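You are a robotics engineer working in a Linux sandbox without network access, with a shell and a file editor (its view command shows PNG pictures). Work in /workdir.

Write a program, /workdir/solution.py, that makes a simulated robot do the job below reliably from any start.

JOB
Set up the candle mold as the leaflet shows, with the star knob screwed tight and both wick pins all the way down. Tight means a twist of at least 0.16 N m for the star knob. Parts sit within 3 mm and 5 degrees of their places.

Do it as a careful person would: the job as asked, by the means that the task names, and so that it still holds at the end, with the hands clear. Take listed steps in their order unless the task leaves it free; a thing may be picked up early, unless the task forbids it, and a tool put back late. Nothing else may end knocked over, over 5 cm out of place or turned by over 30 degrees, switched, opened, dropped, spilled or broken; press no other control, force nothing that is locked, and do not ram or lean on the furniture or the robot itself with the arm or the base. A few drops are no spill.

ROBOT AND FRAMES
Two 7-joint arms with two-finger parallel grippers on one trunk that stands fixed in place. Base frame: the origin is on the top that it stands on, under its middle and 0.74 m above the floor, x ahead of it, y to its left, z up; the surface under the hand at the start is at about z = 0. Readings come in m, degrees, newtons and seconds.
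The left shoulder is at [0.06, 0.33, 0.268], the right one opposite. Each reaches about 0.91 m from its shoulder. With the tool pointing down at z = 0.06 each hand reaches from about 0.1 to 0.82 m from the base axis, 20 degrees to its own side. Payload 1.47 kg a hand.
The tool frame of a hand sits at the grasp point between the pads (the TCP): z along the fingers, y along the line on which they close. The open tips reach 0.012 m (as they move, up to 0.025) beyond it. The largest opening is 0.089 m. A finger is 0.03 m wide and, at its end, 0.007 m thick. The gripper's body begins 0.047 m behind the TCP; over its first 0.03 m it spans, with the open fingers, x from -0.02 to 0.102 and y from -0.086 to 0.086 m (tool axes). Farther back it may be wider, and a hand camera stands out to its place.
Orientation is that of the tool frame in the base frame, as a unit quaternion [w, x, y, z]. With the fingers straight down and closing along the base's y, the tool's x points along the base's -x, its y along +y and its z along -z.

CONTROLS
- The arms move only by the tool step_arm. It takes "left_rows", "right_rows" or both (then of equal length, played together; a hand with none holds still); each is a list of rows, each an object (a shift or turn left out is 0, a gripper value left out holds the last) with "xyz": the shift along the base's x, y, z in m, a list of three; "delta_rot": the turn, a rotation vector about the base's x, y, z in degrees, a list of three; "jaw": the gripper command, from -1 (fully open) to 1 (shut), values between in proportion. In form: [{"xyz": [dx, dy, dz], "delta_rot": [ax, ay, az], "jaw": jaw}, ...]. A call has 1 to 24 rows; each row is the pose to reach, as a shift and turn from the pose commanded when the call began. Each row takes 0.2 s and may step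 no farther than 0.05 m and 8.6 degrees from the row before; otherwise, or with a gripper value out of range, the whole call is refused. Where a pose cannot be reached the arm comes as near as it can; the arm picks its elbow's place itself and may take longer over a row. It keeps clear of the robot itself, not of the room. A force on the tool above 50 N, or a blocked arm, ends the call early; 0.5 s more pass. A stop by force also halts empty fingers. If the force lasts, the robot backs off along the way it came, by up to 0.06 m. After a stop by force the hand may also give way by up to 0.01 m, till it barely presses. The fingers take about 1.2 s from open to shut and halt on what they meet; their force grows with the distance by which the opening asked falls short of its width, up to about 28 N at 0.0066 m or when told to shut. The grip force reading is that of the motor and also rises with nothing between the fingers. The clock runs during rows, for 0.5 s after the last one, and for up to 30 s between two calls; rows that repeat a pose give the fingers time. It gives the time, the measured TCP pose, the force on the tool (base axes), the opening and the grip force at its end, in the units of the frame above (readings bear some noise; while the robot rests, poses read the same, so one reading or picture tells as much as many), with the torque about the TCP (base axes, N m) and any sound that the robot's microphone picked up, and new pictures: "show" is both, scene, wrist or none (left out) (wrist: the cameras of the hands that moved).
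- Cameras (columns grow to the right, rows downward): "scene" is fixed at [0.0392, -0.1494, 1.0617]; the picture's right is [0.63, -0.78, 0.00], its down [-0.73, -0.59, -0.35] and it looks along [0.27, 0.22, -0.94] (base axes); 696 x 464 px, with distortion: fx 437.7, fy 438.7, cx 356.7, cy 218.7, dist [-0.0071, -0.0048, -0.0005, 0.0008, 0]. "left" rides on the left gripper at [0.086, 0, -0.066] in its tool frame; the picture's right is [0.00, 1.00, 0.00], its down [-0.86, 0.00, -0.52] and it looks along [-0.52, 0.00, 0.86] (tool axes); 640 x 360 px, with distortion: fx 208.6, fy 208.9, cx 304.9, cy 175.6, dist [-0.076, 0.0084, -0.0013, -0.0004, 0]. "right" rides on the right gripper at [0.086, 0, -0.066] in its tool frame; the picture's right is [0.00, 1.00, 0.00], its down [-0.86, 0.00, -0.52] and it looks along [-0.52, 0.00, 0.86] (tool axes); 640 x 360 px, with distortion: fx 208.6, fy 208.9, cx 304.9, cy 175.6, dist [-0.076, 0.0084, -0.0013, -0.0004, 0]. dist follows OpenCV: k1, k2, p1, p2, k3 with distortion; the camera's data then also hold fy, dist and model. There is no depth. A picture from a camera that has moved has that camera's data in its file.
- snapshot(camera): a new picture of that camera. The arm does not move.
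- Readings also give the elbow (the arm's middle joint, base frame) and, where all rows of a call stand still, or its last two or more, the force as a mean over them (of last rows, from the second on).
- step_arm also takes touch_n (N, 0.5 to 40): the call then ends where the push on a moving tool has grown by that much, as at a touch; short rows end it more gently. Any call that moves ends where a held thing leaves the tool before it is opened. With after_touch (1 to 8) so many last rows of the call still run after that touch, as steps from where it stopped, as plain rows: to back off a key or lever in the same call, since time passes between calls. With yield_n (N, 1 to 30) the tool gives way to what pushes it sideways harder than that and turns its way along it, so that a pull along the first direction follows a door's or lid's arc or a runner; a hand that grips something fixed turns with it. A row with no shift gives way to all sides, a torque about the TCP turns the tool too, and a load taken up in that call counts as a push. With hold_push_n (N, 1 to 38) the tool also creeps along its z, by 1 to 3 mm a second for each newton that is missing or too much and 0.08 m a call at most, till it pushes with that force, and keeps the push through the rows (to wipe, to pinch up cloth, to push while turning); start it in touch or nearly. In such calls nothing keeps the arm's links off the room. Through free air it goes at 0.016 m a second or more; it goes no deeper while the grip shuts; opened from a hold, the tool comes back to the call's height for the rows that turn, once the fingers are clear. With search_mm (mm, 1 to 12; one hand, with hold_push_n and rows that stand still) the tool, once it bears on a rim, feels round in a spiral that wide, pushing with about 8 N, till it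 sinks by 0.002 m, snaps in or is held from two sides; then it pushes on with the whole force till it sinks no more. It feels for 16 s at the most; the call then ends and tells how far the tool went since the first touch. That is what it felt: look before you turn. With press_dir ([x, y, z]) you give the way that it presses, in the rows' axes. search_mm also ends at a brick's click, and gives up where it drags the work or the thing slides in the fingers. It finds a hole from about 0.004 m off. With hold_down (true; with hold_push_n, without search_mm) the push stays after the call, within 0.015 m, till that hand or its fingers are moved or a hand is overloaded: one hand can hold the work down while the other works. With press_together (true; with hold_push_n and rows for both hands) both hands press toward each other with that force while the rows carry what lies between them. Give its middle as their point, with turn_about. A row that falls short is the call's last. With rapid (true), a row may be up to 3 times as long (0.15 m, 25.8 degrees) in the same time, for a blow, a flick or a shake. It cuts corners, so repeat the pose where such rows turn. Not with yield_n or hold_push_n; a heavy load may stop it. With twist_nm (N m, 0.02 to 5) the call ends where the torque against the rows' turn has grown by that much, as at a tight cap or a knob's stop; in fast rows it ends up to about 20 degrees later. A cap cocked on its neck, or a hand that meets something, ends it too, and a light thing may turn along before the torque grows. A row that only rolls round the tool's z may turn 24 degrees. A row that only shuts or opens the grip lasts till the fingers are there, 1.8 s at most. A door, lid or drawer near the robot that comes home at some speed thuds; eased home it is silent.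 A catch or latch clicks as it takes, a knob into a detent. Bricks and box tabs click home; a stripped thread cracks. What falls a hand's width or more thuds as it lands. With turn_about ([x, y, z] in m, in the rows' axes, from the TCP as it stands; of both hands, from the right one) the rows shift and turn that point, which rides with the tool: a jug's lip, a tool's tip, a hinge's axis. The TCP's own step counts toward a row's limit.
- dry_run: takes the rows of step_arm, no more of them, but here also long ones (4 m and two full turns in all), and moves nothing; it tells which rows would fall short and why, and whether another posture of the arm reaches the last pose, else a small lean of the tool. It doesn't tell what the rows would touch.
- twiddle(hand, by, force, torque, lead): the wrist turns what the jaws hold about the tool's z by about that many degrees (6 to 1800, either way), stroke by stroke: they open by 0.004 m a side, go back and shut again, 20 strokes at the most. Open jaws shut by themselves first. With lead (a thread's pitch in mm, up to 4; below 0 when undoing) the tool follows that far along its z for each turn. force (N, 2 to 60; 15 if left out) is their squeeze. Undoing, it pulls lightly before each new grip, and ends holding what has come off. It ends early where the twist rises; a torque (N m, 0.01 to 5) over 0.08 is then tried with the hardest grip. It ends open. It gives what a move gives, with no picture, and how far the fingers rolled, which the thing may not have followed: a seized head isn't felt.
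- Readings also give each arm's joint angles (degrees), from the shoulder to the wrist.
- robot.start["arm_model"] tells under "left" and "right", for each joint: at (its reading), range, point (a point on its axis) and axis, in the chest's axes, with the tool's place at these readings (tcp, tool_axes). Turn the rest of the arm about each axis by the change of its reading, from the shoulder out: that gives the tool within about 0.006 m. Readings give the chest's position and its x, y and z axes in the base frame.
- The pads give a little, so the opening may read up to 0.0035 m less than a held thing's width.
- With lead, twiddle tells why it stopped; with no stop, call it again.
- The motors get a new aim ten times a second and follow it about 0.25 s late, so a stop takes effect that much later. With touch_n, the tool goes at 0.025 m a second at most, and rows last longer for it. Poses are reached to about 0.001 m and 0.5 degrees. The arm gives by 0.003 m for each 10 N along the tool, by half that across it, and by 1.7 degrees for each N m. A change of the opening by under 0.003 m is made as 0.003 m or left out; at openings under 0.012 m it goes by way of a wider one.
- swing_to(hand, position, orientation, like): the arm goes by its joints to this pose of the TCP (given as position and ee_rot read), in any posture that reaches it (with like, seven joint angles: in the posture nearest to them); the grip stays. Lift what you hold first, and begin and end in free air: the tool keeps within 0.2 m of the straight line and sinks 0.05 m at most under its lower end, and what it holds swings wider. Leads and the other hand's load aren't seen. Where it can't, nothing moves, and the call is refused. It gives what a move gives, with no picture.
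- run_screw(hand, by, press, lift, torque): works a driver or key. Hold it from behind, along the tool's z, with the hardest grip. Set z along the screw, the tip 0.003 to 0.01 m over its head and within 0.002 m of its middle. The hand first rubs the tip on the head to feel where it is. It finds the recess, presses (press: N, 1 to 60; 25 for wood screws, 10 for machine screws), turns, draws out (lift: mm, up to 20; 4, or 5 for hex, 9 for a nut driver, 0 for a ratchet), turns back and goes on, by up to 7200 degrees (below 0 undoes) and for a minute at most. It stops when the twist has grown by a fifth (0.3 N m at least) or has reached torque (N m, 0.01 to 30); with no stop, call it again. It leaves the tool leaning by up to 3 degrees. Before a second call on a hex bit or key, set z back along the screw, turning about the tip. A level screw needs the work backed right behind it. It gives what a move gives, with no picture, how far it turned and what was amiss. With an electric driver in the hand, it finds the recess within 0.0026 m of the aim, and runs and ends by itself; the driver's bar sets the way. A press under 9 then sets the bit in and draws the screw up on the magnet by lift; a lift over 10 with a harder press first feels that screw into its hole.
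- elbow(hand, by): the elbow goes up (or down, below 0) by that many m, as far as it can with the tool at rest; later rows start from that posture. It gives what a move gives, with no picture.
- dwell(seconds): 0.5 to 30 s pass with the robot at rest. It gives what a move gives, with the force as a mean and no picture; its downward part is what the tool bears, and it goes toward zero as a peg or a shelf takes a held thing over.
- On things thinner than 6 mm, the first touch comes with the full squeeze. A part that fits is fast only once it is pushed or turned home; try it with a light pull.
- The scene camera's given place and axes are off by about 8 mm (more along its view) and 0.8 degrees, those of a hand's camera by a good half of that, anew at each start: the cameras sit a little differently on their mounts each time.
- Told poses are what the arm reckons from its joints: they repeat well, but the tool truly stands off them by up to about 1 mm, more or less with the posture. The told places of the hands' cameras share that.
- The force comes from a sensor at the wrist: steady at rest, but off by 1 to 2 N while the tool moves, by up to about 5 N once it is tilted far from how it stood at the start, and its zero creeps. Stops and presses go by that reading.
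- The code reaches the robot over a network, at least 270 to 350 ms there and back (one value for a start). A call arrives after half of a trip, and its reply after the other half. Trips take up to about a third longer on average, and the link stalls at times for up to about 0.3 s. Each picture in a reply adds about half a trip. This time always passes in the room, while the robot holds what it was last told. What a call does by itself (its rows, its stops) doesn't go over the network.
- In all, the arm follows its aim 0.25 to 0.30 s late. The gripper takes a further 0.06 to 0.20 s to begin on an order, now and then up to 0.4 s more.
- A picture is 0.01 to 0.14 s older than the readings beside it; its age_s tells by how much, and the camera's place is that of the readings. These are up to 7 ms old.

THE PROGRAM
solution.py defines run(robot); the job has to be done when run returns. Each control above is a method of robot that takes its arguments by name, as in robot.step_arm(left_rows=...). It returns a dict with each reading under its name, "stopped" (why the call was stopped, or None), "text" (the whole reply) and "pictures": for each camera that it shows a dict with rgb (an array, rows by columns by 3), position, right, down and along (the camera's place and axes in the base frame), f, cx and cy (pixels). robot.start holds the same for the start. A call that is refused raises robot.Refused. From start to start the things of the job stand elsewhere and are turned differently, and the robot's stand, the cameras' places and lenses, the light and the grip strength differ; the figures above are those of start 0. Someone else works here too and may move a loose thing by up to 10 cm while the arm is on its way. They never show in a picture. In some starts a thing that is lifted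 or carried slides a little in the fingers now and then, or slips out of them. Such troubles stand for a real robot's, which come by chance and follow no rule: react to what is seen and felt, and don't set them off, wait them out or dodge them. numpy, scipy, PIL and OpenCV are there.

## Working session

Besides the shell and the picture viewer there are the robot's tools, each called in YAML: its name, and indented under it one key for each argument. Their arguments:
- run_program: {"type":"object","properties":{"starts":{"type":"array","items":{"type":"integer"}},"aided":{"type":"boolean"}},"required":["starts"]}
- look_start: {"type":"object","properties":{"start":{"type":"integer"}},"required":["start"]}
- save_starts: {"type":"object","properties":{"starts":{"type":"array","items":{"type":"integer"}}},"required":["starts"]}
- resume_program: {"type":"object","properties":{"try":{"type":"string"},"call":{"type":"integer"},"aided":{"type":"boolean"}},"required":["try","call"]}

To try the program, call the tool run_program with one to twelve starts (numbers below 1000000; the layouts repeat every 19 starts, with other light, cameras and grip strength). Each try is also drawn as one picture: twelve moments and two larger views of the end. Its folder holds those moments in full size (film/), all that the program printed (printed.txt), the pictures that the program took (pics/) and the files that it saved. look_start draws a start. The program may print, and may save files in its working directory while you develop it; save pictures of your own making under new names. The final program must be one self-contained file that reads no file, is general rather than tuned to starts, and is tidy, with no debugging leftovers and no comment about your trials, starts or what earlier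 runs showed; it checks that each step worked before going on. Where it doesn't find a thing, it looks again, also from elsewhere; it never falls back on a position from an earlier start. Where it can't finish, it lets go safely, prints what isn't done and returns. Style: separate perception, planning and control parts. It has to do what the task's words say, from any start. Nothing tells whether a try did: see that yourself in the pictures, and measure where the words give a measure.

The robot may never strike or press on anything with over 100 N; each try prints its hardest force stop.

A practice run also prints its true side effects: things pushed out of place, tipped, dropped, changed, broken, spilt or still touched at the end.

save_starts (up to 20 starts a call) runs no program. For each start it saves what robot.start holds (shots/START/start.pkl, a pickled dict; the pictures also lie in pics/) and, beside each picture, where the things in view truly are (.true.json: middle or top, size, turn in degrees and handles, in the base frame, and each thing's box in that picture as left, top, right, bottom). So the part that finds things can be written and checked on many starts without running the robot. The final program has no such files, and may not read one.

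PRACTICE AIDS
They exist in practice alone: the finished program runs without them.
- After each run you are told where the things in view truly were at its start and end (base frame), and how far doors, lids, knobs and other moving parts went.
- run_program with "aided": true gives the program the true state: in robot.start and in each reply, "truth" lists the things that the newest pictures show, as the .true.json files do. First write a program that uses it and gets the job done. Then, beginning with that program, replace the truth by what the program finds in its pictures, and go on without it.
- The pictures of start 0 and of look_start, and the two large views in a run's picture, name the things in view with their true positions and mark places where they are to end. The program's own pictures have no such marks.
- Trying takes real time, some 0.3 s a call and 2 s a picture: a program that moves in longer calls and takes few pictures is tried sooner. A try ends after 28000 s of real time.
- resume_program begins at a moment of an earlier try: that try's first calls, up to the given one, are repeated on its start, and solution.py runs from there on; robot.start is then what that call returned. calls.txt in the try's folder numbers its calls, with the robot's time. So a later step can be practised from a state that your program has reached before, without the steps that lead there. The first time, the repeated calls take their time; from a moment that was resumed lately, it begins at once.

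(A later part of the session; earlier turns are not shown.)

```bash
cd /workdir; for s in 238 242 227; do echo "=== $s"; grep -n -B26 -A14 "fell short" runs/049_start$s/log.txt | cut -c1-210 | grep -v ">> look_at\|>> check_hold\|>> sight" | head -44; done
```

```text
=== 238
178-   c117 view33
179-<< look_at ('tube', None, 0.68)
180-   c118 t292 step_ r 2x xyz=[11.3, 38.4, -49.0]  -> [271.5, 365.8, 126.3] F[0.1, 0.5, -0.3] Tz0.01 op68.0/0 
182-   c119 view34
183-<< look_at ('tube', None, 0.69)
184-   c120 t296 step_ r 7x xyz=[-4.7, 2.9, -39.4] delta_rot=[0.24, 0.04, -0.24] {'touch_n': 5} -> [267.2, 369.0, 86.6] F[0.0, 0.2, 0.6] Tz0.0 op68.0/0 
185-   c121 t298 step_ r 1x jaw=1.0  -> [267.4, 369.1, 87.1] F[0.1, 0.5, 1.0] Tz0.0 op49.2/27 
186-   c122 t300 step_ r 5x xyz=[-11.3, -38.4, 136.3] delta_rot=[-0.24, -0.04, 0.24]  -> [255.7, 329.9, 221.4] F[0.0, 0.1, -1.1] Tz0.0 op49.2/27 
187-   c123 view35
189-<< check_hold (None, [0.53, 0.56, 0.56, 0.57])
190->> deliver 
191-   c124 t303 swing r   -> [198.7, 138.1, 461.7] F[0.2, 0.1, -0.8] Tz0.01 op49.2/27 
192-   c125 t305 swing r   -> [198.7, 138.4, 282.5] F[0.4, 0.0, -0.3] Tz0.02 op49.2/28 
193-   c126 t307 swing r   -> [161.9, 129.2, 223.3] F[0.6, 0.1, -0.7] Tz0.02 op49.2/28 
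194->> insert 
197-   c127 view36
199-<< check_hold (None, [0.47, 0.52, 0.52, 0.56])
200-<< look_at ('base', None, 0.84)
201-<< sight ([171.8, 168.4, 98.5], [14.2, -0.1, 77.1])
202-   c128 t310 step_ r 8x xyz=[10.2, 39.0, -106.7] delta_rot=[0.17, -0.09, -0.13]  -> [168.1, 170.2, 125.5] F[-8.0, -5.9, 15.5] Tz-0.38 op48.0/25 
203:!! insert Trouble the right hand did not arrive: it fell short
204:!! deliver Trouble the right hand did not arrive: it fell short
205-   c129 t311 step_ r 4x xyz=[-6.5, -40.8, 97.6] delta_rot=[-0.56, -0.47, 0.38]  -> [166.2, 127.0, 213.5] F[0.2, 0.4, -0.6] Tz0.01 op47.6/24 
206->> deliver 
207->> set_down 
208-   c130 t313 swing r   -> [199.3, 125.5, 276.7] F[0.1, 0.5, -0.4] Tz-0.01 op47.6/23 
209-   c131 t316 swing r   -> [300.0, 120.4, 224.1] F[-0.1, 0.2, -0.5] Tz0.0 op47.6/24 
210-   c132 view37
212-<< check_hold (None, [0.01, 0.01, 0.01, 0.07])
213-   c133 t318 step_ r 4x xyz=[0.0, 0.0, -137.0]  -> [299.3, 120.0, 86.6] F[0.3, 0.2, -0.3] Tz0.01 op47.6/23 
214-   c134 t322 step_ r 12x xyz=[0.0, 0.0, -12.0] {'touch_n': 3} -> [300.2, 120.7, 74.5] F[0.4, 0.5, -0.4] Tz0.01 op47.6/24 
215-   c135 t323 step_ r 1x jaw=-0.5  -> [300.1, 120.6, 74.5] F[0.4, 0.5, 0.5] Tz0.01 op66.8/0 
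216-   c136 t324 step_ r 2x xyz=[6.6, 2.9, 39.3]  -> [306.6, 123.3, 114.6] F[0.2, 0.4, 0.2] Tz0.0 op66.8/0 
217-   c137 view38
218-   c138 t327 step_ r 2x xyz=[0.0, -0.0, 61.2]  -> [306.6, 123.4, 175.0] F[0.2, 0.3, 0.3] Tz0.01 op66.8/0 
=== 242
291-   c173 t426 swing r   -> [271.0, -467.9, 175.0] F[-0.6, -0.4, 0.5] Tz-0.03 op66.8/0 
293-   c174 view51
294-<< look_at ('tube', None, 0.61)
295-   c175 t428 step_ r 2x xyz=[-0.0, 0.0, -58.4]  -> [271.5, -467.9, 116.7] F[-0.6, -0.1, 1.1] Tz-0.02 op66.8/0 
297-   c176 view52
298-<< look_at ('tube', None, 0.51)
299-   c177 t432 step_ r 6x xyz=[-12.0, 8.7, -38.8] delta_rot=[0.11, -0.2, 0.13] {'touch_n': 5} -> [258.9, -459.4, 77.8] F[-0.4, -0.1, 0.7] Tz-0.01 op66.8/0 
300-   c178 t434 step_ r 1x jaw=1.0  -> [258.8, -459.3, 77.6] F[-0.8, -0.6, 0.8] Tz-0.03 op49.2/27 
301-   c179 t436 step_ r 5x xyz=[0.0, 0.0, 145.0] delta_rot=[-0.11, 0.2, -0.13]  -> [258.4, -459.3, 223.0] F[-0.5, -0.3, -0.5] Tz-0.02 op49.2/27 
302-   c180 view53
304-<< check_hold (None, [0.3, 0.35, 0.33, 0.3])
305->> deliver 
306-   c181 t439 swing r   -> [232.6, -308.8, 283.1] F[-0.6, -0.5, -0.5] Tz-0.02 op49.2/27 
307-   c182 t442 swing r   -> [154.6, 140.0, 223.7] F[0.0, -0.1, 0.1] Tz0.01 op49.2/27 
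308->> insert 
311-   c183 view54
313-<< check_hold (None, [0.38, 0.39, 0.29, 0.31])
314-<< look_at ('base', None, 0.75)
315-<< sight ([163.3, 180.9, 98.7], [27.1, 0.6, 74.2])
316-   c184 t445 step_ r 8x xyz=[7.8, 40.7, -107.3] delta_rot=[0.07, 0.05, -0.06]  -> [158.5, 181.9, 124.8] F[-8.7, -6.4, 16.2] Tz-0.39 op48.0/25 
317:!! insert Trouble the right hand did not arrive: it fell short
318:!! deliver Trouble the right hand did not arrive: it fell short
319-   c185 t447 step_ r 4x xyz=[-3.0, -41.7, 99.2] delta_rot=[-0.62, -0.2, 0.2]  -> [159.7, 138.7, 215.1] F[0.1, 0.1, -0.4] Tz0.01 op47.6/24 
320->> deliver 
321->> set_down 
322-   c186 t449 swing r   -> [190.6, 124.3, 242.7] F[-0.1, 0.0, -0.3] Tz-0.02 op47.6/24 
323-   c187 t451 swing r   -> [280.6, 80.3, 224.0] F[-0.9, -0.9, -0.6] Tz-0.02 op47.6/23 
324-   c188 view55
326-<< check_hold (None, [0.01, 0.02, 0.06, 0.16])
327-!! set_down Moved things near the bare mat are not as they were
328-!! deliver Moved things near the bare mat are not as they were
329->> deliver 
330->> set_down 
331-   c189 t453 swing r   -> [299.6, 81.1, 223.7] F[-1.5, -1.0, -0.9] Tz0.0 op47.6/23 
332-   c190 view56
=== 227
177-   c117 t299 swing r   -> [265.2, 361.7, 174.3] F[0.4, 0.9, 0.5] Tz0.03 op66.8/0 
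179-   c118 view33
180-<< look_at ('tube', None, 0.77)
181-   c119 t301 step_ r 2x xyz=[1.7, 0.8, -48.0] delta_rot=[0.28, -0.25, -0.01]  -> [268.2, 362.3, 126.8] F[0.1, 0.3, 0.1] Tz0.02 op66.8/0 
183-   c120 view34
184-<< look_at ('tube', None, 0.76)
185-   c121 t305 step_ r 6x xyz=[-1.6, 8.7, -38.7] delta_rot=[-0.01, -0.08, -0.04] {'touch_n': 5} -> [266.7, 372.7, 88.7] F[0.2, 1.6, 0.3] Tz0.02 op66.8/0 
186-   c122 t308 step_ r 1x jaw=1.0  -> [267.0, 372.1, 88.2] F[0.1, 0.4, 0.3] Tz0.01 op48.9/24 
187-   c123 t310 step_ r 4x xyz=[0.0, 0.0, 136.1] delta_rot=[0.01, 0.08, 0.04]  -> [266.8, 372.0, 223.8] F[0.0, 0.6, -0.6] Tz0.02 op48.9/25 
188-   c124 view35
190-<< check_hold (None, [0.7, 0.71, 0.71, 0.71])
191->> deliver 
192-   c125 t315 swing r   -> [392.7, 92.2, 414.7] F[0.3, 0.6, -0.9] Tz0.02 op48.9/25 
193-   c126 t317 swing r   -> [164.8, 102.9, 224.9] F[-0.2, 0.4, -0.6] Tz-0.01 op48.9/25 
194->> insert 
197-   c127 view36
199-<< check_hold (None, [0.71, 0.71, 0.71, 0.71])
200-<< look_at ('base', None, 0.92)
201-<< sight ([173.3, 141.6, 99.0], [-15.2, -0.2, 77.5])
202-   c128 t320 step_ r 8x xyz=[9.5, 39.4, -107.2] delta_rot=[-0.18, -0.2, -0.14]  -> [177.8, 141.4, 124.4] F[4.1, -9.9, 12.8] Tz0.41 op48.9/23 
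203:!! insert Trouble the right hand did not arrive: it fell short
204:!! deliver Trouble the right hand did not arrive: it fell short
205-   c129 t323 step_ r 4x xyz=[-14.1, -39.2, 99.8] delta_rot=[0.14, 0.5, -0.19]  -> [159.7, 102.1, 216.4] F[0.0, 0.3, -0.6] Tz0.0 op48.0/22 
206->> deliver 
207->> set_down 
208-   c130 t325 swing r   -> [230.0, 101.6, 245.0] F[0.0, 0.6, -1.4] Tz0.0 op48.0/22 
209-   c131 t326 swing r   -> [300.4, 100.7, 223.7] F[-0.1, 0.5, -1.0] Tz0.0 op48.0/23 
210-   c132 view37
212-<< check_hold (None, [0.05, 0.07, 0.08, 0.14])
213-   c133 t329 step_ r 4x xyz=[-0.0, 0.0, -137.0]  -> [300.5, 101.1, 87.0] F[-0.3, 0.3, -0.6] Tz0.01 op48.0/22 
214-   c134 t332 step_ r 12x xyz=[0.0, 0.0, -12.0] {'touch_n': 3} -> [300.8, 100.6, 74.7] F[0.0, 0.0, -1.1] Tz0.0 op48.0/22 
215-   c135 t333 step_ r 1x jaw=-0.5  -> [300.7, 100.6, 74.8] F[0.2, 0.0, 0.0] Tz0.01 op67.2/0 
216-   c136 t335 step_ r 2x xyz=[-7.0, -1.9, 39.3]  -> [293.6, 98.8, 114.6] F[-0.1, 0.5, -0.5] Tz-0.01 op67.2/0 
217-   c137 view38
218-   c138 t337 step_ r 2x xyz=[-0.0, 0.0, 60.7]  -> [293.1, 98.8, 174.5] F[0.5, 0.0, -0.6] Tz0.02 op67.2/0 
```

View /workdir/runs/049_start227/film.png

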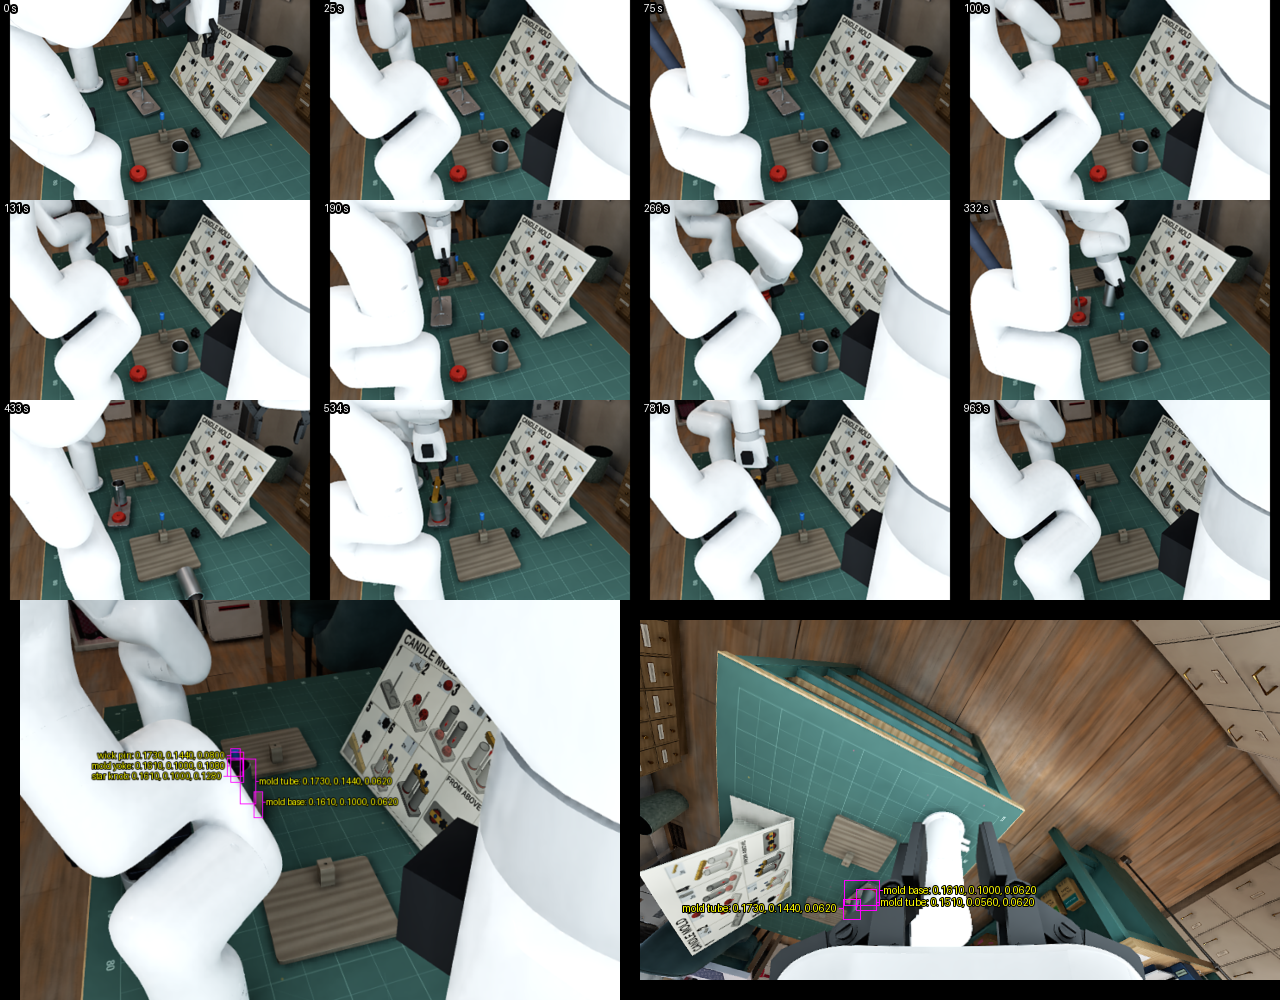

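```bash
cd /workdir/dev; wc -l src/*; cat src/30_planning.py
```

```text
   173 src/00_head.py
   171 src/10_parts.py
    18 src/15_hand.py
   292 src/20_perception.py
   462 src/25_scene.py
   294 src/30_planning.py
   170 src/35_grasps.py
   189 src/38_planner.py
   190 src/40_control.py
   350 src/50_job.py
  2309 total


# ======================================================================================================
# Planning
# ======================================================================================================

UPPER_ARM = np.array([0.0525, 0.0, 0.293])
FOREARM = np.array([-0.0775, 0.0, 0.3425])
WRIST_TO_TCP = np.array([-0.076, 0.0, 0.247])
TOOL_FLIP = np.diag([-1.0, -1.0, 1.0])
LEAST_ELBOW_BEND = 33.0
FAR = 0.03
ARM_ROOM = box(1.1, 1.3, 0, 0.75, x=0.35)

# Rows of balls that cover the right arm, with the bridges beside its joints; the left arm is its mirror image.
# Each is (the joint that carries it, its ends as seen from the shoulder, elbow or wrist, how many balls, radius).
LINKS = [(1, (0, 0.08, 0), (0, 0.08, 0.13), 3, 0.06), (2, UPPER_ARM / 4, UPPER_ARM, 4, 0.075),
         (3, (0, -0.085, 0), (-0.0775, -0.085, 0.1), 3, 0.062), (3, (-0.039, 0, 0.051), (-0.0775, 0, 0.103), 2, 0.07),
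         (4, (0, 0, -0.192), (0, 0, 0), 5, 0.064), (4, (0, -0.078, -0.065), (0, -0.078, 0), 3, 0.053),
         (5, (-0.038, 0, 0), (-0.076, 0, 0), 2, 0.058), (5, (-0.076, 0, 0.038), (-0.076, 0, 0.077), 2, 0.058)]
LINK_JOINTS, LINK_RADII = (np.repeat([link[i] for link in LINKS], [link[3] for link in LINKS]) for i in (0, 4))


def rot(axis, radians):
    return spin(axis, np.degrees(radians))[..., :3, :3]


def hand_balls(opening):
    """Balls (centres in the tool frame, radii with their safety margins) that cover the hand."""
    pad, tip = opening / 2, tip_reach(opening)
    swing = np.arcsin((pad - 0.009) / 0.055) + np.radians(27)
    pivot = np.array([0, 0.035, -0.091])
    knuckle = pivot + 0.049 * np.array([0, np.sin(swing), np.cos(swing)])
    across = np.linspace(-0.0145, 0.0145, 7)
    finger = [(lattice(across, (pad + 0.0005, pad + 0.0065), (tip - 0.0005, tip - 0.006)), 0.002),
              (lattice(across, (pad + 0.0005, pad + 0.0125), tip - np.array([0.013, 0.021, 0.029])), 0.003),
              (lattice((-0.009, 0, 0.009), (pad + 0.009,), tip - np.array([0.038, 0.048])), 0.012),
              (np.linspace([0, pad + 0.011, tip - 0.046], knuckle, 5), 0.013),
              (np.linspace(knuckle, pivot, 4)[1:3], 0.013)]
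    body = [(lattice((-0.008, 0.008), np.linspace(-0.04, 0.04, 7), (-0.059, -0.075)), 0.017),
            (lattice((-0.005, 0.005), np.linspace(-0.03, 0.03, 5), (-0.097,)), 0.027),
            (lattice((0,), (-0.018, 0, 0.018), (-0.122, -0.145)), 0.041),
            (lattice((-0.045, -0.034), (-0.008, 0.008), (-0.092, -0.106, -0.12)), 0.017),
            (np.linspace([0.035, 0, -0.122], [0.08, 0, -0.092], 6), 0.012),
            (lattice((0.085, 0.101), (-0.007, 0.007), (-0.069, -0.087)), 0.021)]
    groups = finger + [(centres * (1, -1, 1), radius) for centres, radius in finger] + body
    return (np.vstack([centres for centres, _ in groups]),
            np.concatenate([np.full(len(centres), radius) for centres, radius in groups]))


class Arm:
    """Kinematics of one arm; joint angles are in degrees, as the robot reads them."""

    def __init__(self, side, start):
        model = start["arm_model"][side]
        self.side = side
        self.shoulder = np.array(model["point"][0]) + start["chest position"]
        self.signs = np.where(np.arange(7) % 2, 1.0, np.sign(model["axis"][0][2]))
        self.low, self.high = np.array(model["range"]).T + [[6.0], [-6.0]]
        self.low[3] = LEAST_ELBOW_BEND
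        self.links = [(joint, np.linspace(first, last, count) * (1, -OUTWARD[side], 1))
                      for joint, first, last, count, _ in LINKS]

    def column(self, radius):
        """The fixed part of the arm, under its shoulder."""
        return drum(radius, 0, 0.33).at(shift(*self.shoulder[:2]))

    def room_to_roll(self, joints):
        """How far the last joint can still turn the tool clockwise about its z."""
        last = np.asarray(joints)[..., 6]
        return self.high[6] - last if self.signs[6] > 0 else last - self.low[6]

    def _chain(self, joints):
        angles = np.radians(np.asarray(joints) * self.signs)
        turns = list(itertools.accumulate((rot("zy"[i % 2], angles[..., i]) for i in range(7)), np.matmul))
        elbow = self.shoulder + turns[2] @ UPPER_ARM
        wrist = elbow + turns[3] @ FOREARM
        return turns, elbow, wrist, wrist + turns[5] @ WRIST_TO_TCP

    def tool(self, joints):
        turns, _, _, tcp = self._chain(joints)
        pose = np.zeros(tcp.shape[:-1] + (4, 4)) + np.eye(4)
        pose[..., :3, :3], pose[..., :3, 3] = turns[6] @ TOOL_FLIP, tcp
        return pose

    def link_balls(self, joints):
        """Centres of balls (with LINK_RADII) along the upper arm, the forearm and the wrist."""
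        turns, elbow, wrist, _ = self._chain(joints)
        origins = [self.shoulder] * 3 + [elbow, wrist, wrist]
        return np.concatenate([origins[joint][..., None, :] + centres @ np.swapaxes(turns[joint], -1, -2)
                               for joint, centres in self.links], -2)

    def within_limits(self, joints):
        return ((joints > self.low) & (joints < self.high)).all(-1)

    def postures(self, pose):
        """All joint angles, in steps of the last joint, that give this tool pose."""
        last = np.radians(np.arange(-168.0, 169.0, 1.5))
        hand = pose[:3, :3] @ TOOL_FLIP @ rot("z", -last)
        to_wrist = pose[:3, 3] - hand @ WRIST_TO_TCP - self.shoulder
        upper, fore = np.linalg.norm(UPPER_ARM), np.linalg.norm(FOREARM)
        cosine = ((to_wrist ** 2).sum(1) - upper ** 2 - fore ** 2) / (2 * upper * fore)
        bend = (np.arccos(np.clip(cosine, -1, 1)) + np.arctan2(UPPER_ARM[0], UPPER_ARM[2])
                - np.arctan2(FOREARM[0], FOREARM[2]))
        span = UPPER_ARM + rot("y", bend) @ FOREARM
        lean = np.arctan2(span[:, 0], span[:, 2])
        line, hinge = unit(to_wrist), hand[:, :, 1]
        along = (hinge * line).sum(1)
        across = hinge - along[:, None] * line
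        swivel = -along / (np.tan(bend - lean) * np.linalg.norm(across, axis=1) + 1e-12)
        valid = (np.abs(cosine) < 1) & (np.abs(swivel) < 1)
        swivel, across, found = np.clip(swivel, -1, 1)[:, None], unit(across), []
        for turn, flip in itertools.product((1, -1), repeat=2):
            out = swivel * across + turn * np.sqrt(1 - swivel ** 2) * np.cross(line, across)
            arm = np.stack([out, np.cross(line, out), line], -1) @ rot("y", -lean)
            rest = np.swapaxes(arm @ rot("y", bend), 1, 2) @ hand
            angles = [np.arctan2(flip * arm[:, 1, 2], flip * arm[:, 0, 2]),
                      flip * np.arccos(np.clip(arm[:, 2, 2], -1, 1)),
                      np.arctan2(flip * arm[:, 2, 1], -flip * arm[:, 2, 0]), bend,
                      np.arctan2(-rest[:, 0, 1], rest[:, 1, 1]), np.arctan2(-rest[:, 2, 0], rest[:, 2, 2]), last]
            joints = np.degrees(np.stack(angles, 1)) * self.signs
            found.append(joints[valid & self.within_limits(joints)])
        return np.vstack(found)

    def strain(self, joints):
        """How awkward postures are: 0 for an upright elbow and joints far from their ends."""
        room = np.minimum(joints - self.low, self.high - joints)
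        return ((joints[..., 2] / 70) ** 2 + (joints[..., 4] / 110) ** 2 + (joints[..., 0] / 200) ** 2
                + 2.0 * (joints[..., 5] < -5) + (np.maximum(0, 1 - room / 25) ** 2).sum(-1))

    def follow(self, joints, poses):
        """The joint path of least motion along straight lines through poses, or None if there is none."""
        joints = np.array(joints, float)
        path, last = [joints], self.tool(joints)
        for corner in poses:
            for goal in between(last, corner, 0.012, 5.0):
                for _ in range(2):
                    turns, elbow, wrist, tcp = self._chain(joints)
                    axes = np.array([turns[i][:, 2 - i % 2] for i in range(7)]) * self.signs[:, None]
                    pivots = np.array([self.shoulder] * 3 + [elbow, wrist, wrist, tcp])
                    jacobian = np.vstack([np.cross(axes, tcp - pivots).T, axes.T])
                    way, turn = difference(frame(turns[6] @ TOOL_FLIP, tcp), goal)
                    step = np.linalg.lstsq(jacobian, np.r_[way, np.radians(turn)], rcond=None)[0]
                    joints = joints + np.degrees(step)
                if np.abs(joints - path[-1]).max() > 14 or not self.within_limits(joints):
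                    return None
                path.append(joints)
            last = corner


class Space:
    """What one arm has to keep clear of: the table, the things on it and the rest of the robot."""

    def __init__(self, arm, solids, other_arm, other_joints):
        self.arm = arm
        self.solids = solids + MAST + [other_arm.column(0.09)]
        self.column = arm.column(0.09)
        hand, radii = hand_balls(FULL_OPENING)
        self.other = np.vstack([other_arm.link_balls(other_joints), carry(other_arm.tool(other_joints), hand[::3])])
        self.other_radii = np.r_[LINK_RADII + 0.015, radii[::3] + 0.06]

    def gaps(self, centres, radii, solids):
        """For each set of balls, its least gap (up to FAR) to the table, the other arm and each solid."""
        flat, sizes = centres.reshape(-1, 3), np.tile(radii, len(centres))
        low, high = flat.min(0) - radii.max() - FAR, flat.max(0) + radii.max() + FAR
        gaps = np.full((len(solids) + 2, len(flat)), FAR)
        gaps[0] = np.minimum(flat[:, 2] - sizes, FAR)
        near = ((self.other + self.other_radii[:, None] > low) & (self.other - self.other_radii[:, None] < high)).all(1)
        if near.any():
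            gaps[1] = np.minimum((cdist(flat, self.other[near]) - self.other_radii[near]).min(1) - sizes, FAR)
        for row, solid in zip(gaps[2:], solids):
            middle, extent = solid.pose[:3, 3], np.abs(solid.pose[:3, :3]) @ solid.half
            if (middle + extent > low).all() and (middle - extent < high).all():
                close = np.flatnonzero(np.abs(flat[:, 2] - middle[2]) - sizes < extent[2] + FAR)
                row[close] = np.minimum(solid.distance(flat[close]) - sizes[close], FAR)
        return gaps.reshape(len(gaps), len(centres), -1).min(2).T

    def hand_gaps(self, poses, opening):
        centres, radii = hand_balls(opening)
        return self.gaps(carry(np.asarray(poses), centres), radii, self.solids + [self.column])

    def load_gaps(self, poses, load):
        """Gaps of a held part, whose pose is given in the tool frame."""
        points = np.vstack([solid.surface() for solid in load.solids()])
        return self.gaps(carry(np.asarray(poses), points), np.full(len(points), 0.003), self.solids + [self.column])

    def link_gaps(self, path):
        """The least gap of the links to anything, and of the hand and the forearm to their own upper arm."""
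        balls, upper, lower = self.arm.link_balls(path), LINK_JOINTS < 3, LINK_JOINTS > 3
        hand, sizes = hand_balls(FULL_OPENING)
        ends = np.concatenate([carry(self.arm.tool(path), hand[::5]), balls[:, lower]], 1)
        sizes = np.r_[sizes[::5] + 0.035, LINK_RADII[lower] - 0.03]
        own = np.linalg.norm(ends[:, :, None] - balls[:, None, upper], axis=-1) - sizes[:, None] - LINK_RADII[upper]
        return np.min([self.gaps(balls, LINK_RADII, self.solids).min(1), own.min((1, 2)),
                       (self.column.distance(balls[:, lower]) - LINK_RADII[lower]).min(1) + 0.03], 0)

    def path_gaps(self, path, opening, load=None):
        poses = self.arm.tool(path)
        gaps = np.minimum(self.link_gaps(path), self.hand_gaps(poses, opening).min(1))
        return gaps if load is None else np.minimum(gaps, self.load_gaps(poses, load).min(1))


class Route:
    """A search for swings, straight lines in joint space, from one posture to another."""

    def __init__(self, space, start, goal, opening, load, barred):
        self.space, self.arm, self.opening, self.load, self.barred = space, space.arm, opening, load, barred
        self.ends = np.array([start, goal], float)
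        self.end_places = self.arm.tool(self.ends)[:, :3, 3]
        self.end_gaps = space.path_gaps(self.ends, opening, load)

    def is_clear(self, start, end):
        """Whether a swing is allowed and free, with more room away from the route's ends than at them."""
        if any(np.allclose((start, end), leg, atol=3) for leg in self.barred):
            return False
        path = np.linspace(start, end, int(np.abs(end - start).max() / 3) + 3)
        tcp = self.arm.tool(path)[:, :3, 3]
        chord = unit(tcp[-1] - tcp[0])
        along = np.clip((tcp - tcp[0]) @ chord, 0, np.linalg.norm(tcp[-1] - tcp[0]))
        if (np.linalg.norm(tcp - tcp[0] - along[:, None] * chord, axis=1).max() > 0.16
                or tcp[:, 2].min() < min(tcp[0, 2], tcp[-1, 2]) - 0.03):
            return False
        needed = np.minimum((self.end_gaps - 0.002 + 0.1 * cdist(tcp, self.end_places)).min(1), 0.02)
        return bool((self.space.path_gaps(path, self.opening, self.load) >= needed).all())

    def low_stops(self):
        """Postures a little over the ends and the straight line between them, or beside that line."""
        for share, rise, outward in itertools.product((0, 0.25, 0.5, 0.75, 1), (0.025, 0.06), (0.0, 0.08)):
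            seed, place = ((1 - share) * start + share * end for start, end in (self.ends, self.end_places))
            place = place + rise * UP + outward * unit(place * (1, 1, 0))
            path = self.arm.follow(seed, [frame(self.arm.tool(seed)[:3, :3], place)])
            if path is not None:
                yield path[-1]

    def high_stops(self):
        """Postures high over each end, and upright ones between the ends."""
        for seed, rise, inward in itertools.product(self.ends, (0.06, 0.14, 0.24), (0.0, 0.1, 0.2)):
            pose = self.arm.tool(seed)
            home = unit((self.arm.shoulder - pose[:3, 3]) * (1, 1, 0))
            path = self.arm.follow(seed, [moved(pose, rise * UP + inward * home)])
            if path is not None:
                yield path[-1]
        for blend, back in itertools.product(np.linspace(*self.ends, 5), (-10.0, -35.0)):
            joints = np.array([blend[0] + blend[2], back, 0.0, 85.0 - back, 0.0, 95.0, blend[6]])
            if self.arm.within_limits(joints):
                yield joints

    def random_stops(self):
        """The postures along a way that is found by growing a tree from each end; none if the trees don't meet."""
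        random, trees = np.random.default_rng(len(self.barred)), [[[end]] for end in self.ends]

        def extend(tree, target):
            trail = min(tree, key=lambda trail: np.linalg.norm(trail[-1] - target))
            while (gap := np.abs(target - trail[-1]).max()) > 0.01:
                joints = trail[-1] + (target - trail[-1]) * min(1, 30 / gap)
                if ARM_ROOM.distance(self.arm.link_balls(joints)).max() > 0 or not self.is_clear(trail[-1], joints):
                    break
                trail = trail + [joints]
                tree.append(trail)
            return trail

        for turn in range(200):
            aim = self.ends[0] + random.random() * (self.ends[1] - self.ends[0]) + random.normal(0, 20 + turn / 4, 7)
            trail = extend(trees[turn % 2], np.clip(aim, self.arm.low, self.arm.high))
            other = extend(trees[1 - turn % 2], trail[-1])
            if np.allclose(other[-1], trail[-1], atol=0.02):
                return trail[1:] + other[1:-1]
        return []

    def shortest(self, stops):
        """The postures after the start on the shortest free way by these stops, or None."""
        nodes, queue, reached = [*self.ends, *stops], [(0.0, 0, ())], set()
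        while queue:
            cost, node, trail = heapq.heappop(queue)
            if node in reached or trail and not self.is_clear(nodes[trail[-1]], nodes[node]):
                continue
            if node == 1:
                return [nodes[i] for i in trail[1:] + (1,)]
            reached.add(node)
            for other in set(range(len(nodes))) - reached:
                step, ahead, behind = (np.abs(nodes[a] - nodes[b]).max()
                                       for a, b in ((node, other), (other, 1), (node, 1)))
                heapq.heappush(queue, (cost + step + ahead - behind + 50 * (other != 1), other, trail + (node,)))
        return None

    def find(self):
        """The first free way among ever more roundabout ones; a load is kept low if it can be.

        The more swings were refused, the more roundabout the first way that is tried.
        """
        choices = [list] + [self.low_stops] * bool(self.load) + [self.high_stops, self.random_stops]
        first = min(len(self.barred) * 2 // 3, len(choices) - 1)
        return next(filter(None, (self.shortest(stops()) for stops in choices[first:])), None)
```

```bash
cd /workdir/dev; cat src/35_grasps.py
```

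```text
@dataclass(eq=False)
class Grasp:
    """A tool pose in the part's frame, the opening that holds the part, and the opening to come with."""
    pose: np.ndarray
    width: float
    pitch: float
    cost: float

    @property
    def wide(self):
        return min(self.width + 0.018, FULL_OPENING)

    @property
    def in_line(self):
        """Whether a roll of the hand turns the part about its own axis."""
        return angle_between(self.pose[:3, 2], -UP) < 4 and np.linalg.norm(invert(self.pose)[:2, 3]) < 0.003


def pinch(width, spot, pitch, across=0.0, depth=0.0, cost=0.0):
    """A grasp that closes along the y of a frame in the part, coming down its z but for the pitch.

    The frame's origin lies "depth" behind the fingertips and "across" off their middle.
    """
    pose = spot @ spin("x", 180) @ spin("y", pitch) @ shift(-across, 0, depth - tip_reach(width))
    return Grasp(pose, width, pitch, cost + 0.3 * (pitch < 0))


def usual_grasps(kind):
    """Grasps from about the part's upper side that leave its foot free for the seat."""
    for pitch in range(-60, 61, 10):
        sine, cost = np.sin(np.radians(abs(pitch))), (abs(pitch) / 25) ** 1.5
        corner = -np.sign(pitch) * min(0.008, 0.0004 * abs(pitch))
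        dip = (0.015 - abs(corner)) * sine
        if kind == "seal" and abs(pitch) <= 40:
            yield pinch(2 * FLANGE_RADIUS, shift(z=0.0045 + dip), pitch, corner, cost=cost)
        elif kind == "tube":
            for grip, more in ((0.030, 0.0), (0.018, 1.0)):
                yield pinch(2 * TUBE_RADIUS, shift(z=TUBE_LENGTH - grip), pitch, corner, cost=cost + more)
        elif kind == "yoke" and abs(pitch) <= 30:
            yield pinch(YOKE[1], shift(z=0.004 + 0.015 * sine), pitch, cost=cost)
        elif kind == "knob":
            spot = shift(z=max(HUB_TOP, 0.003 + 0.015 * sine))
            yield pinch(STAR_FLATS, spot, pitch, cost=cost)
            yield pinch(2 * STAR_RADIUS, spot @ spin("z", 30), pitch, cost=cost + 1)
        elif kind == "pin":
            yield pinch(2 * HEAD_RADIUS, shift(z=HEAD_BOTTOM + 0.003 + dip), pitch, corner, cost=cost)


# Where else a part can be pinched: (width, frame in the part, least depth between the pads).
PINCHES = {
    "seal": [(2 * FLANGE_RADIUS, shift(z=0.006), 0.001), (2 * PLUG_RADIUS, shift(z=0.013), 0.002)],
    "tube": [(2 * TUBE_RADIUS, shift(z=TUBE_LENGTH - grip), 0.004) for grip in (0.024, 0.012)],
    "yoke": [(YOKE[1], shift(x, 0, z), 0.002) for x, z in ((0.0, 0.012), (-0.055, 0.009), (0.055, 0.009))]
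    + [(YOKE[2], shift(0.05, 0, 0.009) @ spin("x", turn), 0.002) for turn in (-90, 90)],
    "knob": [(STAR_FLATS, shift(z=0.017), 0.003), (KNOB_TOP, shift(z=KNOB_TOP / 2) @ spin("x", 90), 0.003)]
    + [(2 * STAR_RADIUS, shift(z=height) @ spin("z", 30), 0.002) for height in (0.017, 0.0135)]
    + [(2 * HUB_RADIUS, shift(z=0.0015) @ spin("z", turn), 0.002) for turn in (0, 30)],
    "pin": [(2 * HEAD_RADIUS, shift(z=0.107), 0.002)]
    + [(2 * SHAFT_RADIUS, shift(z=height), 0.0015) for height in (0.075, 0.05)],
}


def other_grasps(kind, step):
    """Grasps from any side, for parts that lie awkwardly.

    A seal's plug and the knob's hub are the last resort, since the fingers get little hold on them.
    """
    for (width, spot, depth), pitch, across in itertools.product(PINCHES[kind], range(-180, 180, step),
                                                                 (0.0, -0.009, 0.009)):
        depth += 0.003 * abs(np.sin(np.radians(pitch))) * (kind != "pin")
        last_resort = width in (2 * PLUG_RADIUS, 2 * HUB_RADIUS)
        cost = 2 + abs(pitch) / 60 + 50 * abs(across) + 100 * abs(spot[0, 3]) + 4 * last_resort
        yield pinch(width, spot, pitch, across, depth, cost)


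@dataclass
class Visit:
    """A reach to a tool pose: the first posture, the corners of the ways in and out, and the gap under the part."""
    side: str
    joints: np.ndarray
    way_in: list
    way_out: list
    cost: float
    gap: float = 0.0


CLEAR_HEIGHT, BACK_OFF = 0.145, 0.04


def ways_up(arm, pose, first, below):
    """Ways from a tool pose, through a first shift, to where what hangs "below" the TCP is over everything."""
    near = moved(pose, first)
    home = unit((arm.shoulder - pose[:3, 3]) * (1, 1, 0))
    rise = max(CLEAR_HEIGHT + below - near[2, 3], 0.015)
    for inward in (0.0, 0.04, 0.09, 0.15, -0.05):
        yield [near, moved(near, rise * UP + inward * home)]


def hang_of(load):
    return max(0.03, -min(solid.surface()[:, 2].min() for solid in load.solids()))


def plan_visit(space, pose, opening, load, lift, joints_now, taking, roll):
    """Plans the empty way (along the fingers) and the loaded way (upward) to and from a tool pose."""
    arm = space.arm
    postures = arm.postures(pose)
    if not len(postures):
        return None
    costs = arm.strain(postures) + np.abs(postures - joints_now).max(1) / 300
    costs[(space.link_gaps(postures) < 0) | (arm.room_to_roll(postures) < roll)] = np.inf
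    below = hang_of(Thing(load.kind, frame(pose[:3, :3]) @ load.pose))

    def load_passes(path):
        """A part that is taken from right beside something only has to get steadily away from that."""
        tools = arm.tool(path[int(lift / 0.012) + 1:])
        gaps, way = space.load_gaps(tools, load), cdist(tools[:, :3, 3], tools[:1, :3, 3])
        return (gaps > taking * np.minimum(gaps[0] - 0.001 + 0.15 * way, 0)).all()

    def hand_passes(path):
        """The open hand has to keep off the part itself."""
        centres, radii = hand_balls(opening)
        return all((solid.at(pose).distance(carry(arm.tool(path), centres)) > radii).all() for solid in load.solids())

    def first_free(joints, ways, passes):
        for way in ways:
            path = arm.follow(joints, way)
            if path is not None and space.path_gaps(path, opening).min() > 0 and passes(path):
                return way, path[-1]
        return None

    for _ in range(4):
        best = int(np.argmin(costs))
        if not np.isfinite(costs[best]):
            break
        joints, cost = postures[best], costs[best]
        costs[np.abs(postures - joints).max(1) < 25] = np.inf
        empty = first_free(joints, ways_up(arm, pose, -BACK_OFF * pose[:3, 2], 0.03), hand_passes)
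        loaded = empty and first_free(joints, ways_up(arm, pose, lift * UP, below), load_passes)
        if loaded:
            (way_in, begin), (way_out, _) = (empty, loaded) if taking else (loaded, empty)
            return Visit(arm.side, begin, way_in[::-1] + [pose], way_out, float(cost))
    return None


def tool_poses(space, part_poses, grasp):
    """The (cost, tool pose) pairs of a grasp at which the hand is free and maybe in reach, cheapest first."""
    poses = part_poses @ grasp.pose
    wrist = poses[:, :3, 3] - WRIST_TO_TCP[2] * poses[:, :3, 2] - space.arm.shoulder
    poses = poses[(poses[:, 2, 2] < -0.3) & (np.linalg.norm(wrist, axis=1) < 0.72)]
    if not len(poses):
        return []
    gaps = np.minimum(space.hand_gaps(poses, grasp.wide), space.hand_gaps(poses, grasp.width))
    costs = (np.maximum(0, 1 - gaps / 0.015) ** 2).sum(1) + 2 * (1 + poses[:, 2, 2]) + 3 * np.abs(poses[:, 2, 1])
    return [(costs[i], poses[i]) for i in np.argsort(costs) if gaps[i].min() > 0]


def best_visit(space, kind, part_poses, grasp, joints_now, taking, lift, roll=0.0):
    """The best of the first few visits that work with this grasp at any of the part's poses."""
    load, best, tries = Thing(kind, invert(grasp.pose)), None, 0
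    for cost, pose in tool_poses(space, part_poses, grasp):
        if best is not None and (cost + 0.3 > best.cost or tries > 5):
            break
        visit = plan_visit(space, pose, grasp.wide, load, lift, joints_now, taking, roll)
        tries += visit is not None
        if visit is not None and (best is None or visit.cost + cost < best.cost):
            visit.cost += cost
            best = visit
    return best
```

```bash
cd /workdir/dev; cat src/10_parts.py
```

```text
# ======================================================================================================
# The kit. Each part has its origin under its middle and its z upward as it sits in the finished mold.
# ======================================================================================================

PLATE = (0.170, 0.076, 0.012)
CAVITY_X, RECESS_RADIUS, RECESS_FLOOR = 0.045, 0.026, 0.010
POST_RADIUS, POST_TOP = 0.004, 0.124
FLANGE_RADIUS, FLANGE_TOP, PLUG_RADIUS, SEAL_TOP = 0.025, 0.010, 0.0215, 0.018
TUBE_RADIUS, BORE_RADIUS, TUBE_LENGTH = 0.0244, 0.0219, 0.0848
YOKE, BOSS_HEIGHT = (0.146, 0.020, 0.018), 0.006
HUB_RADIUS, HUB_TOP, STAR_RADIUS, STAR_FLATS, KNOB_TOP = 0.008, 0.011, 0.018, 0.032, 0.023
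SHAFT_RADIUS, HEAD_RADIUS, HEAD_BOTTOM, PIN_TOP = 0.002, 0.007, 0.096, 0.118
THREAD_PITCH_MM, SNUG_TWIST, TIGHT_TWIST = 1.25, 0.12, 0.28
BOARD = (0.170, 0.190, 0.009)
HOLDER_RADIUS, HOLDER_TOP, PIN_IN_HOLDER = 0.016, 0.049, 0.011
LEAFLET_WIDTH, LEAFLET_LENGTH, LEAFLET_LEAN, LEAFLET_DEPTH = 0.420, 0.297, 27.0, 0.193

TUBE_SEAT = RECESS_FLOOR + FLANGE_TOP
YOKE_TOP = TUBE_SEAT + TUBE_LENGTH + YOKE[2] - BOSS_HEIGHT
SEAT_HEIGHT = {"seal": RECESS_FLOOR, "tube": TUBE_SEAT, "yoke": YOKE_TOP - YOKE[2], "knob": YOKE_TOP,
               "pin": YOKE_TOP - HEAD_BOTTOM}
ENTRY_DEPTH = {"seal": PLATE[2] - RECESS_FLOOR, "tube": SEAL_TOP - FLANGE_TOP, "knob": POST_TOP - YOKE_TOP,
               "yoke": POST_TOP - YOKE_TOP + YOKE[2] - BOSS_HEIGHT, "pin": HEAD_BOTTOM}

SOLIDS = {
    "base": [box(PLATE[0], PLATE[1], 0, PLATE[2]), drum(POST_RADIUS, 0, POST_TOP)],
    "seal": [drum(FLANGE_RADIUS, 0, FLANGE_TOP), drum(PLUG_RADIUS, FLANGE_TOP, SEAL_TOP)],
    "tube": [drum(TUBE_RADIUS, 0, TUBE_LENGTH)],
    "yoke": [box(YOKE[0], YOKE[1], 0, YOKE[2])],
    "knob": [drum(HUB_RADIUS, 0, HUB_TOP), drum(STAR_RADIUS, HUB_TOP, KNOB_TOP)],
    "pin": [drum(SHAFT_RADIUS, 0, HEAD_BOTTOM), drum(HEAD_RADIUS, HEAD_BOTTOM, PIN_TOP)],
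    "board": [box(BOARD[0], BOARD[1], 0, BOARD[2])],
    "holder": [drum(HOLDER_RADIUS, 0, HOLDER_TOP)],
    "leaflet": [box(LEAFLET_WIDTH, 0.02, 0, LEAFLET_LENGTH + 0.006, y=0.008).at(spin("x", -LEAFLET_LEAN)),
                box(LEAFLET_WIDTH, LEAFLET_DEPTH, 0, 0.01, y=0.097), box(LEAFLET_WIDTH, 0.10, 0, 0.16, y=0.135),
                box(0.26, 0.025, 0, 0.26).at(shift(y=0.172) @ spin("x", 8))],
}


def lathe(*profile, x=0.0, y=0.0):
    """Points on a round body with these (radius, height) corners."""
    return np.vstack([ring(radius, 36, z) for radius, z in profile]) + (x, y, 0)


def slab(length, width, corner, *heights, x=0.0):
    """Points round a rectangle with rounded corners, at each height."""
    arcs = carry(spin("z", 7.5), ring(corner, 24))
    outline = arcs + np.sign(arcs) * (length / 2 - corner, width / 2 - corner, 0)
    return np.vstack([outline + (x, 0, z) for z in heights])


def boss(x):
    """Points on one of the yoke's bosses: a chamfered disc with flat sides."""
    points = lathe((0.0198, 0), (0.0215, 0.002), (0.0215, BOSS_HEIGHT), x=x)
    half_width = np.where(points[:, 2] > 0, 0.0095, 0.008)
    points[:, 1] = np.clip(points[:, 1], -half_width, half_width)
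    return points


def lobe(turn):
    """Points round one lobe of the star knob."""
    angle = np.arange(-18, 19, 4.0)
    radius = 0.0151 + 0.0026 * np.cos(np.radians(6 * angle))
    outline = np.vstack([radius[:, None] * spin("z", turn + angle)[:, :3, 0], np.zeros(3)])
    return np.vstack([outline + 0.0116 * UP, outline + 0.0224 * UP])


# Convex lumps, with their paints, whose joint outline is what a camera sees of a part.
LUMPS = {
    "base": [("metal", lathe((POST_RADIUS, PLATE[2]), (POST_RADIUS, POST_TOP - 0.002), (0.0028, POST_TOP)))],
    "seal": [("red", lathe((0.024, 0), (FLANGE_RADIUS, 0.001), (FLANGE_RADIUS, FLANGE_TOP))),
             ("red", lathe((PLUG_RADIUS, FLANGE_TOP), (PLUG_RADIUS, 0.014), (0.0198, SEAL_TOP)))],
    "tube": [("metal", lathe((TUBE_RADIUS, 0), (TUBE_RADIUS, TUBE_LENGTH)))],
    "yoke": [("yellow", slab(YOKE[0], YOKE[1], 0.005, BOSS_HEIGHT, YOKE[2]))]
    + [("yellow", boss(x)) for x in (-CAVITY_X, CAVITY_X)],
    "knob": [("slate", lathe((HUB_RADIUS, 0), (HUB_RADIUS, HUB_TOP))),
             ("slate", lathe((0.0136, 0.0116), (0.0136, 0.0224)))] + [("slate", lobe(60 * k)) for k in range(6)],
    "pin": [("metal", lathe((0.001, 0), (SHAFT_RADIUS, 0.002), (SHAFT_RADIUS, HEAD_BOTTOM))),
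            ("blue", lathe((0.006, HEAD_BOTTOM), (HEAD_RADIUS, 0.097), (HEAD_RADIUS, 0.116), (0.0053, PIN_TOP)))],
    "board": [("not mat", slab(BOARD[0], BOARD[1], 0.010, 0, BOARD[2]))],
    "holder": [("not mat", lathe((HOLDER_RADIUS, 0), (HOLDER_RADIUS, HOLDER_TOP)))],
    "leaflet": [("pale or not mat", carry(pose, slab(LEAFLET_WIDTH, length, 0.001, 0))) for pose, length in (
        (spin("x", 90 - LEAFLET_LEAN) @ shift(y=LEAFLET_LENGTH / 2), LEAFLET_LENGTH),
        (shift(y=LEAFLET_DEPTH / 2 + 0.01), LEAFLET_DEPTH - 0.02))],
}

# Rims of flat faces that are brighter than what lies beyond: (points, face up 1 or down -1, outer 1 or hole -1).
RIMS = {
    "base": [(slab(PLATE[0], PLATE[1], 0.010, PLATE[2]), 1, 1)]
    + [(lathe((RECESS_RADIUS, PLATE[2]), x=x), 1, -1) for x in (-CAVITY_X, CAVITY_X)],
    "seal": [(lathe((0.005, SEAL_TOP)), 1, -1)],
    "tube": [(lathe((radius, z)), face, side) for radius, side in ((TUBE_RADIUS, 1), (BORE_RADIUS, -1))
             for z, face in ((0, -1), (TUBE_LENGTH, 1))],
    "yoke": [(lathe((radius, z), x=x), face, -1)
             for x, radius, bottom in ((-CAVITY_X, 0.0023, 0), (0, 0.0043, BOSS_HEIGHT), (CAVITY_X, 0.0023, 0))
             for z, face in ((bottom, -1), (YOKE[2], 1))],
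}

# Lines along the yoke's faces that no step or hole crosses: (points, the face's normal).
PLAIN_ON_YOKE = [(lattice(np.arange(-0.069, 0.0695, 0.001), (y,), (z,)), normal) for side in (-1, 1)
                 for y, z, normal in ((0.0065 * side, YOKE[2], UP), (YOKE[1] / 2 * side, 0.012, (0, side, 0)))]


def seat_of(kind, end):
    """A part's pose on the base, at its end -1 or 1, or (0) on the post."""
    return shift(end * CAVITY_X, 0, SEAT_HEIGHT[kind])


def spread(shifts, turns):
    """The covariance of a pose from its deviations along (m) and about (degrees) three axes."""
    return np.diag(np.r_[np.broadcast_to(shifts, 3), np.radians(np.broadcast_to(turns, 3))] ** 2)


def spread_about(joint, shifts, turns, middle):
    """The same for deviations along and about a joint's axes, for a body whose middle lies elsewhere."""
    axes = joint[:3, :3]
    lever = np.block([[axes, np.cross(axes.T, middle - joint[:3, 3]).T], [np.zeros((3, 3)), axes]])
    return lever @ spread(shifts, turns) @ lever.T


def twins_of(kind, step=12, any_turn=False):
    """Motions that leave a part looking the same; round parts, or on request all, turn in these steps."""
    periods = {} if any_turn else {"base": 180, "board": 90, "leaflet": 360, "yoke": 180, "knob": 60}
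    turns = spin("z", np.arange(0, 360, periods.get(kind, step)))
    if kind == "tube":
        return np.concatenate([turns, shift(z=TUBE_LENGTH) @ spin("x", 180) @ turns])
    return turns


def nearest_twin(kind, pose, like, any_turn=False):
    """Of the poses in which a part looks the same, the one that is turned most like another."""
    twins = pose @ twins_of(kind, 0.5, any_turn)
    return twins[(twins[:, :3, :3] * like[:3, :3]).sum((1, 2)).argmax()]


@dataclass(eq=False)
class Thing:
    """A thing with its pose, the doubt about that pose, and the parts fitted to it (posed in its own frame)."""
    kind: str
    pose: np.ndarray
    doubt: np.ndarray = field(default_factory=lambda: spread(0.01, 10))
    fitted: list = field(default_factory=list)

    def members(self):
        return [(self.kind, self.pose)] + [(part.kind, self.pose @ part.pose) for part in self.fitted]

    def solids(self):
        return [solid.at(pose) for kind, pose in self.members() for solid in SOLIDS[kind]]

    def points(self):
        return carry(self.pose, np.vstack([points for _, points in LUMPS[self.kind]]))

    def gap_to(self, pose):
        """How far the thing's points lie from where they would be in that pose, at the most."""
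        own = np.vstack([points for _, points in LUMPS[self.kind]])
        return np.linalg.norm(carry(nearest_twin(self.kind, pose, self.pose), own) - self.points(), axis=1).max()

    @property
    def middle(self):
        points = self.points()
        return (points.min(0) + points.max(0)) / 2

    @property
    def size(self):
        return np.ptp(self.points(), axis=0).max()

    @property
    def tilt(self):
        return angle_between(self.pose[:3, 2], UP)
```

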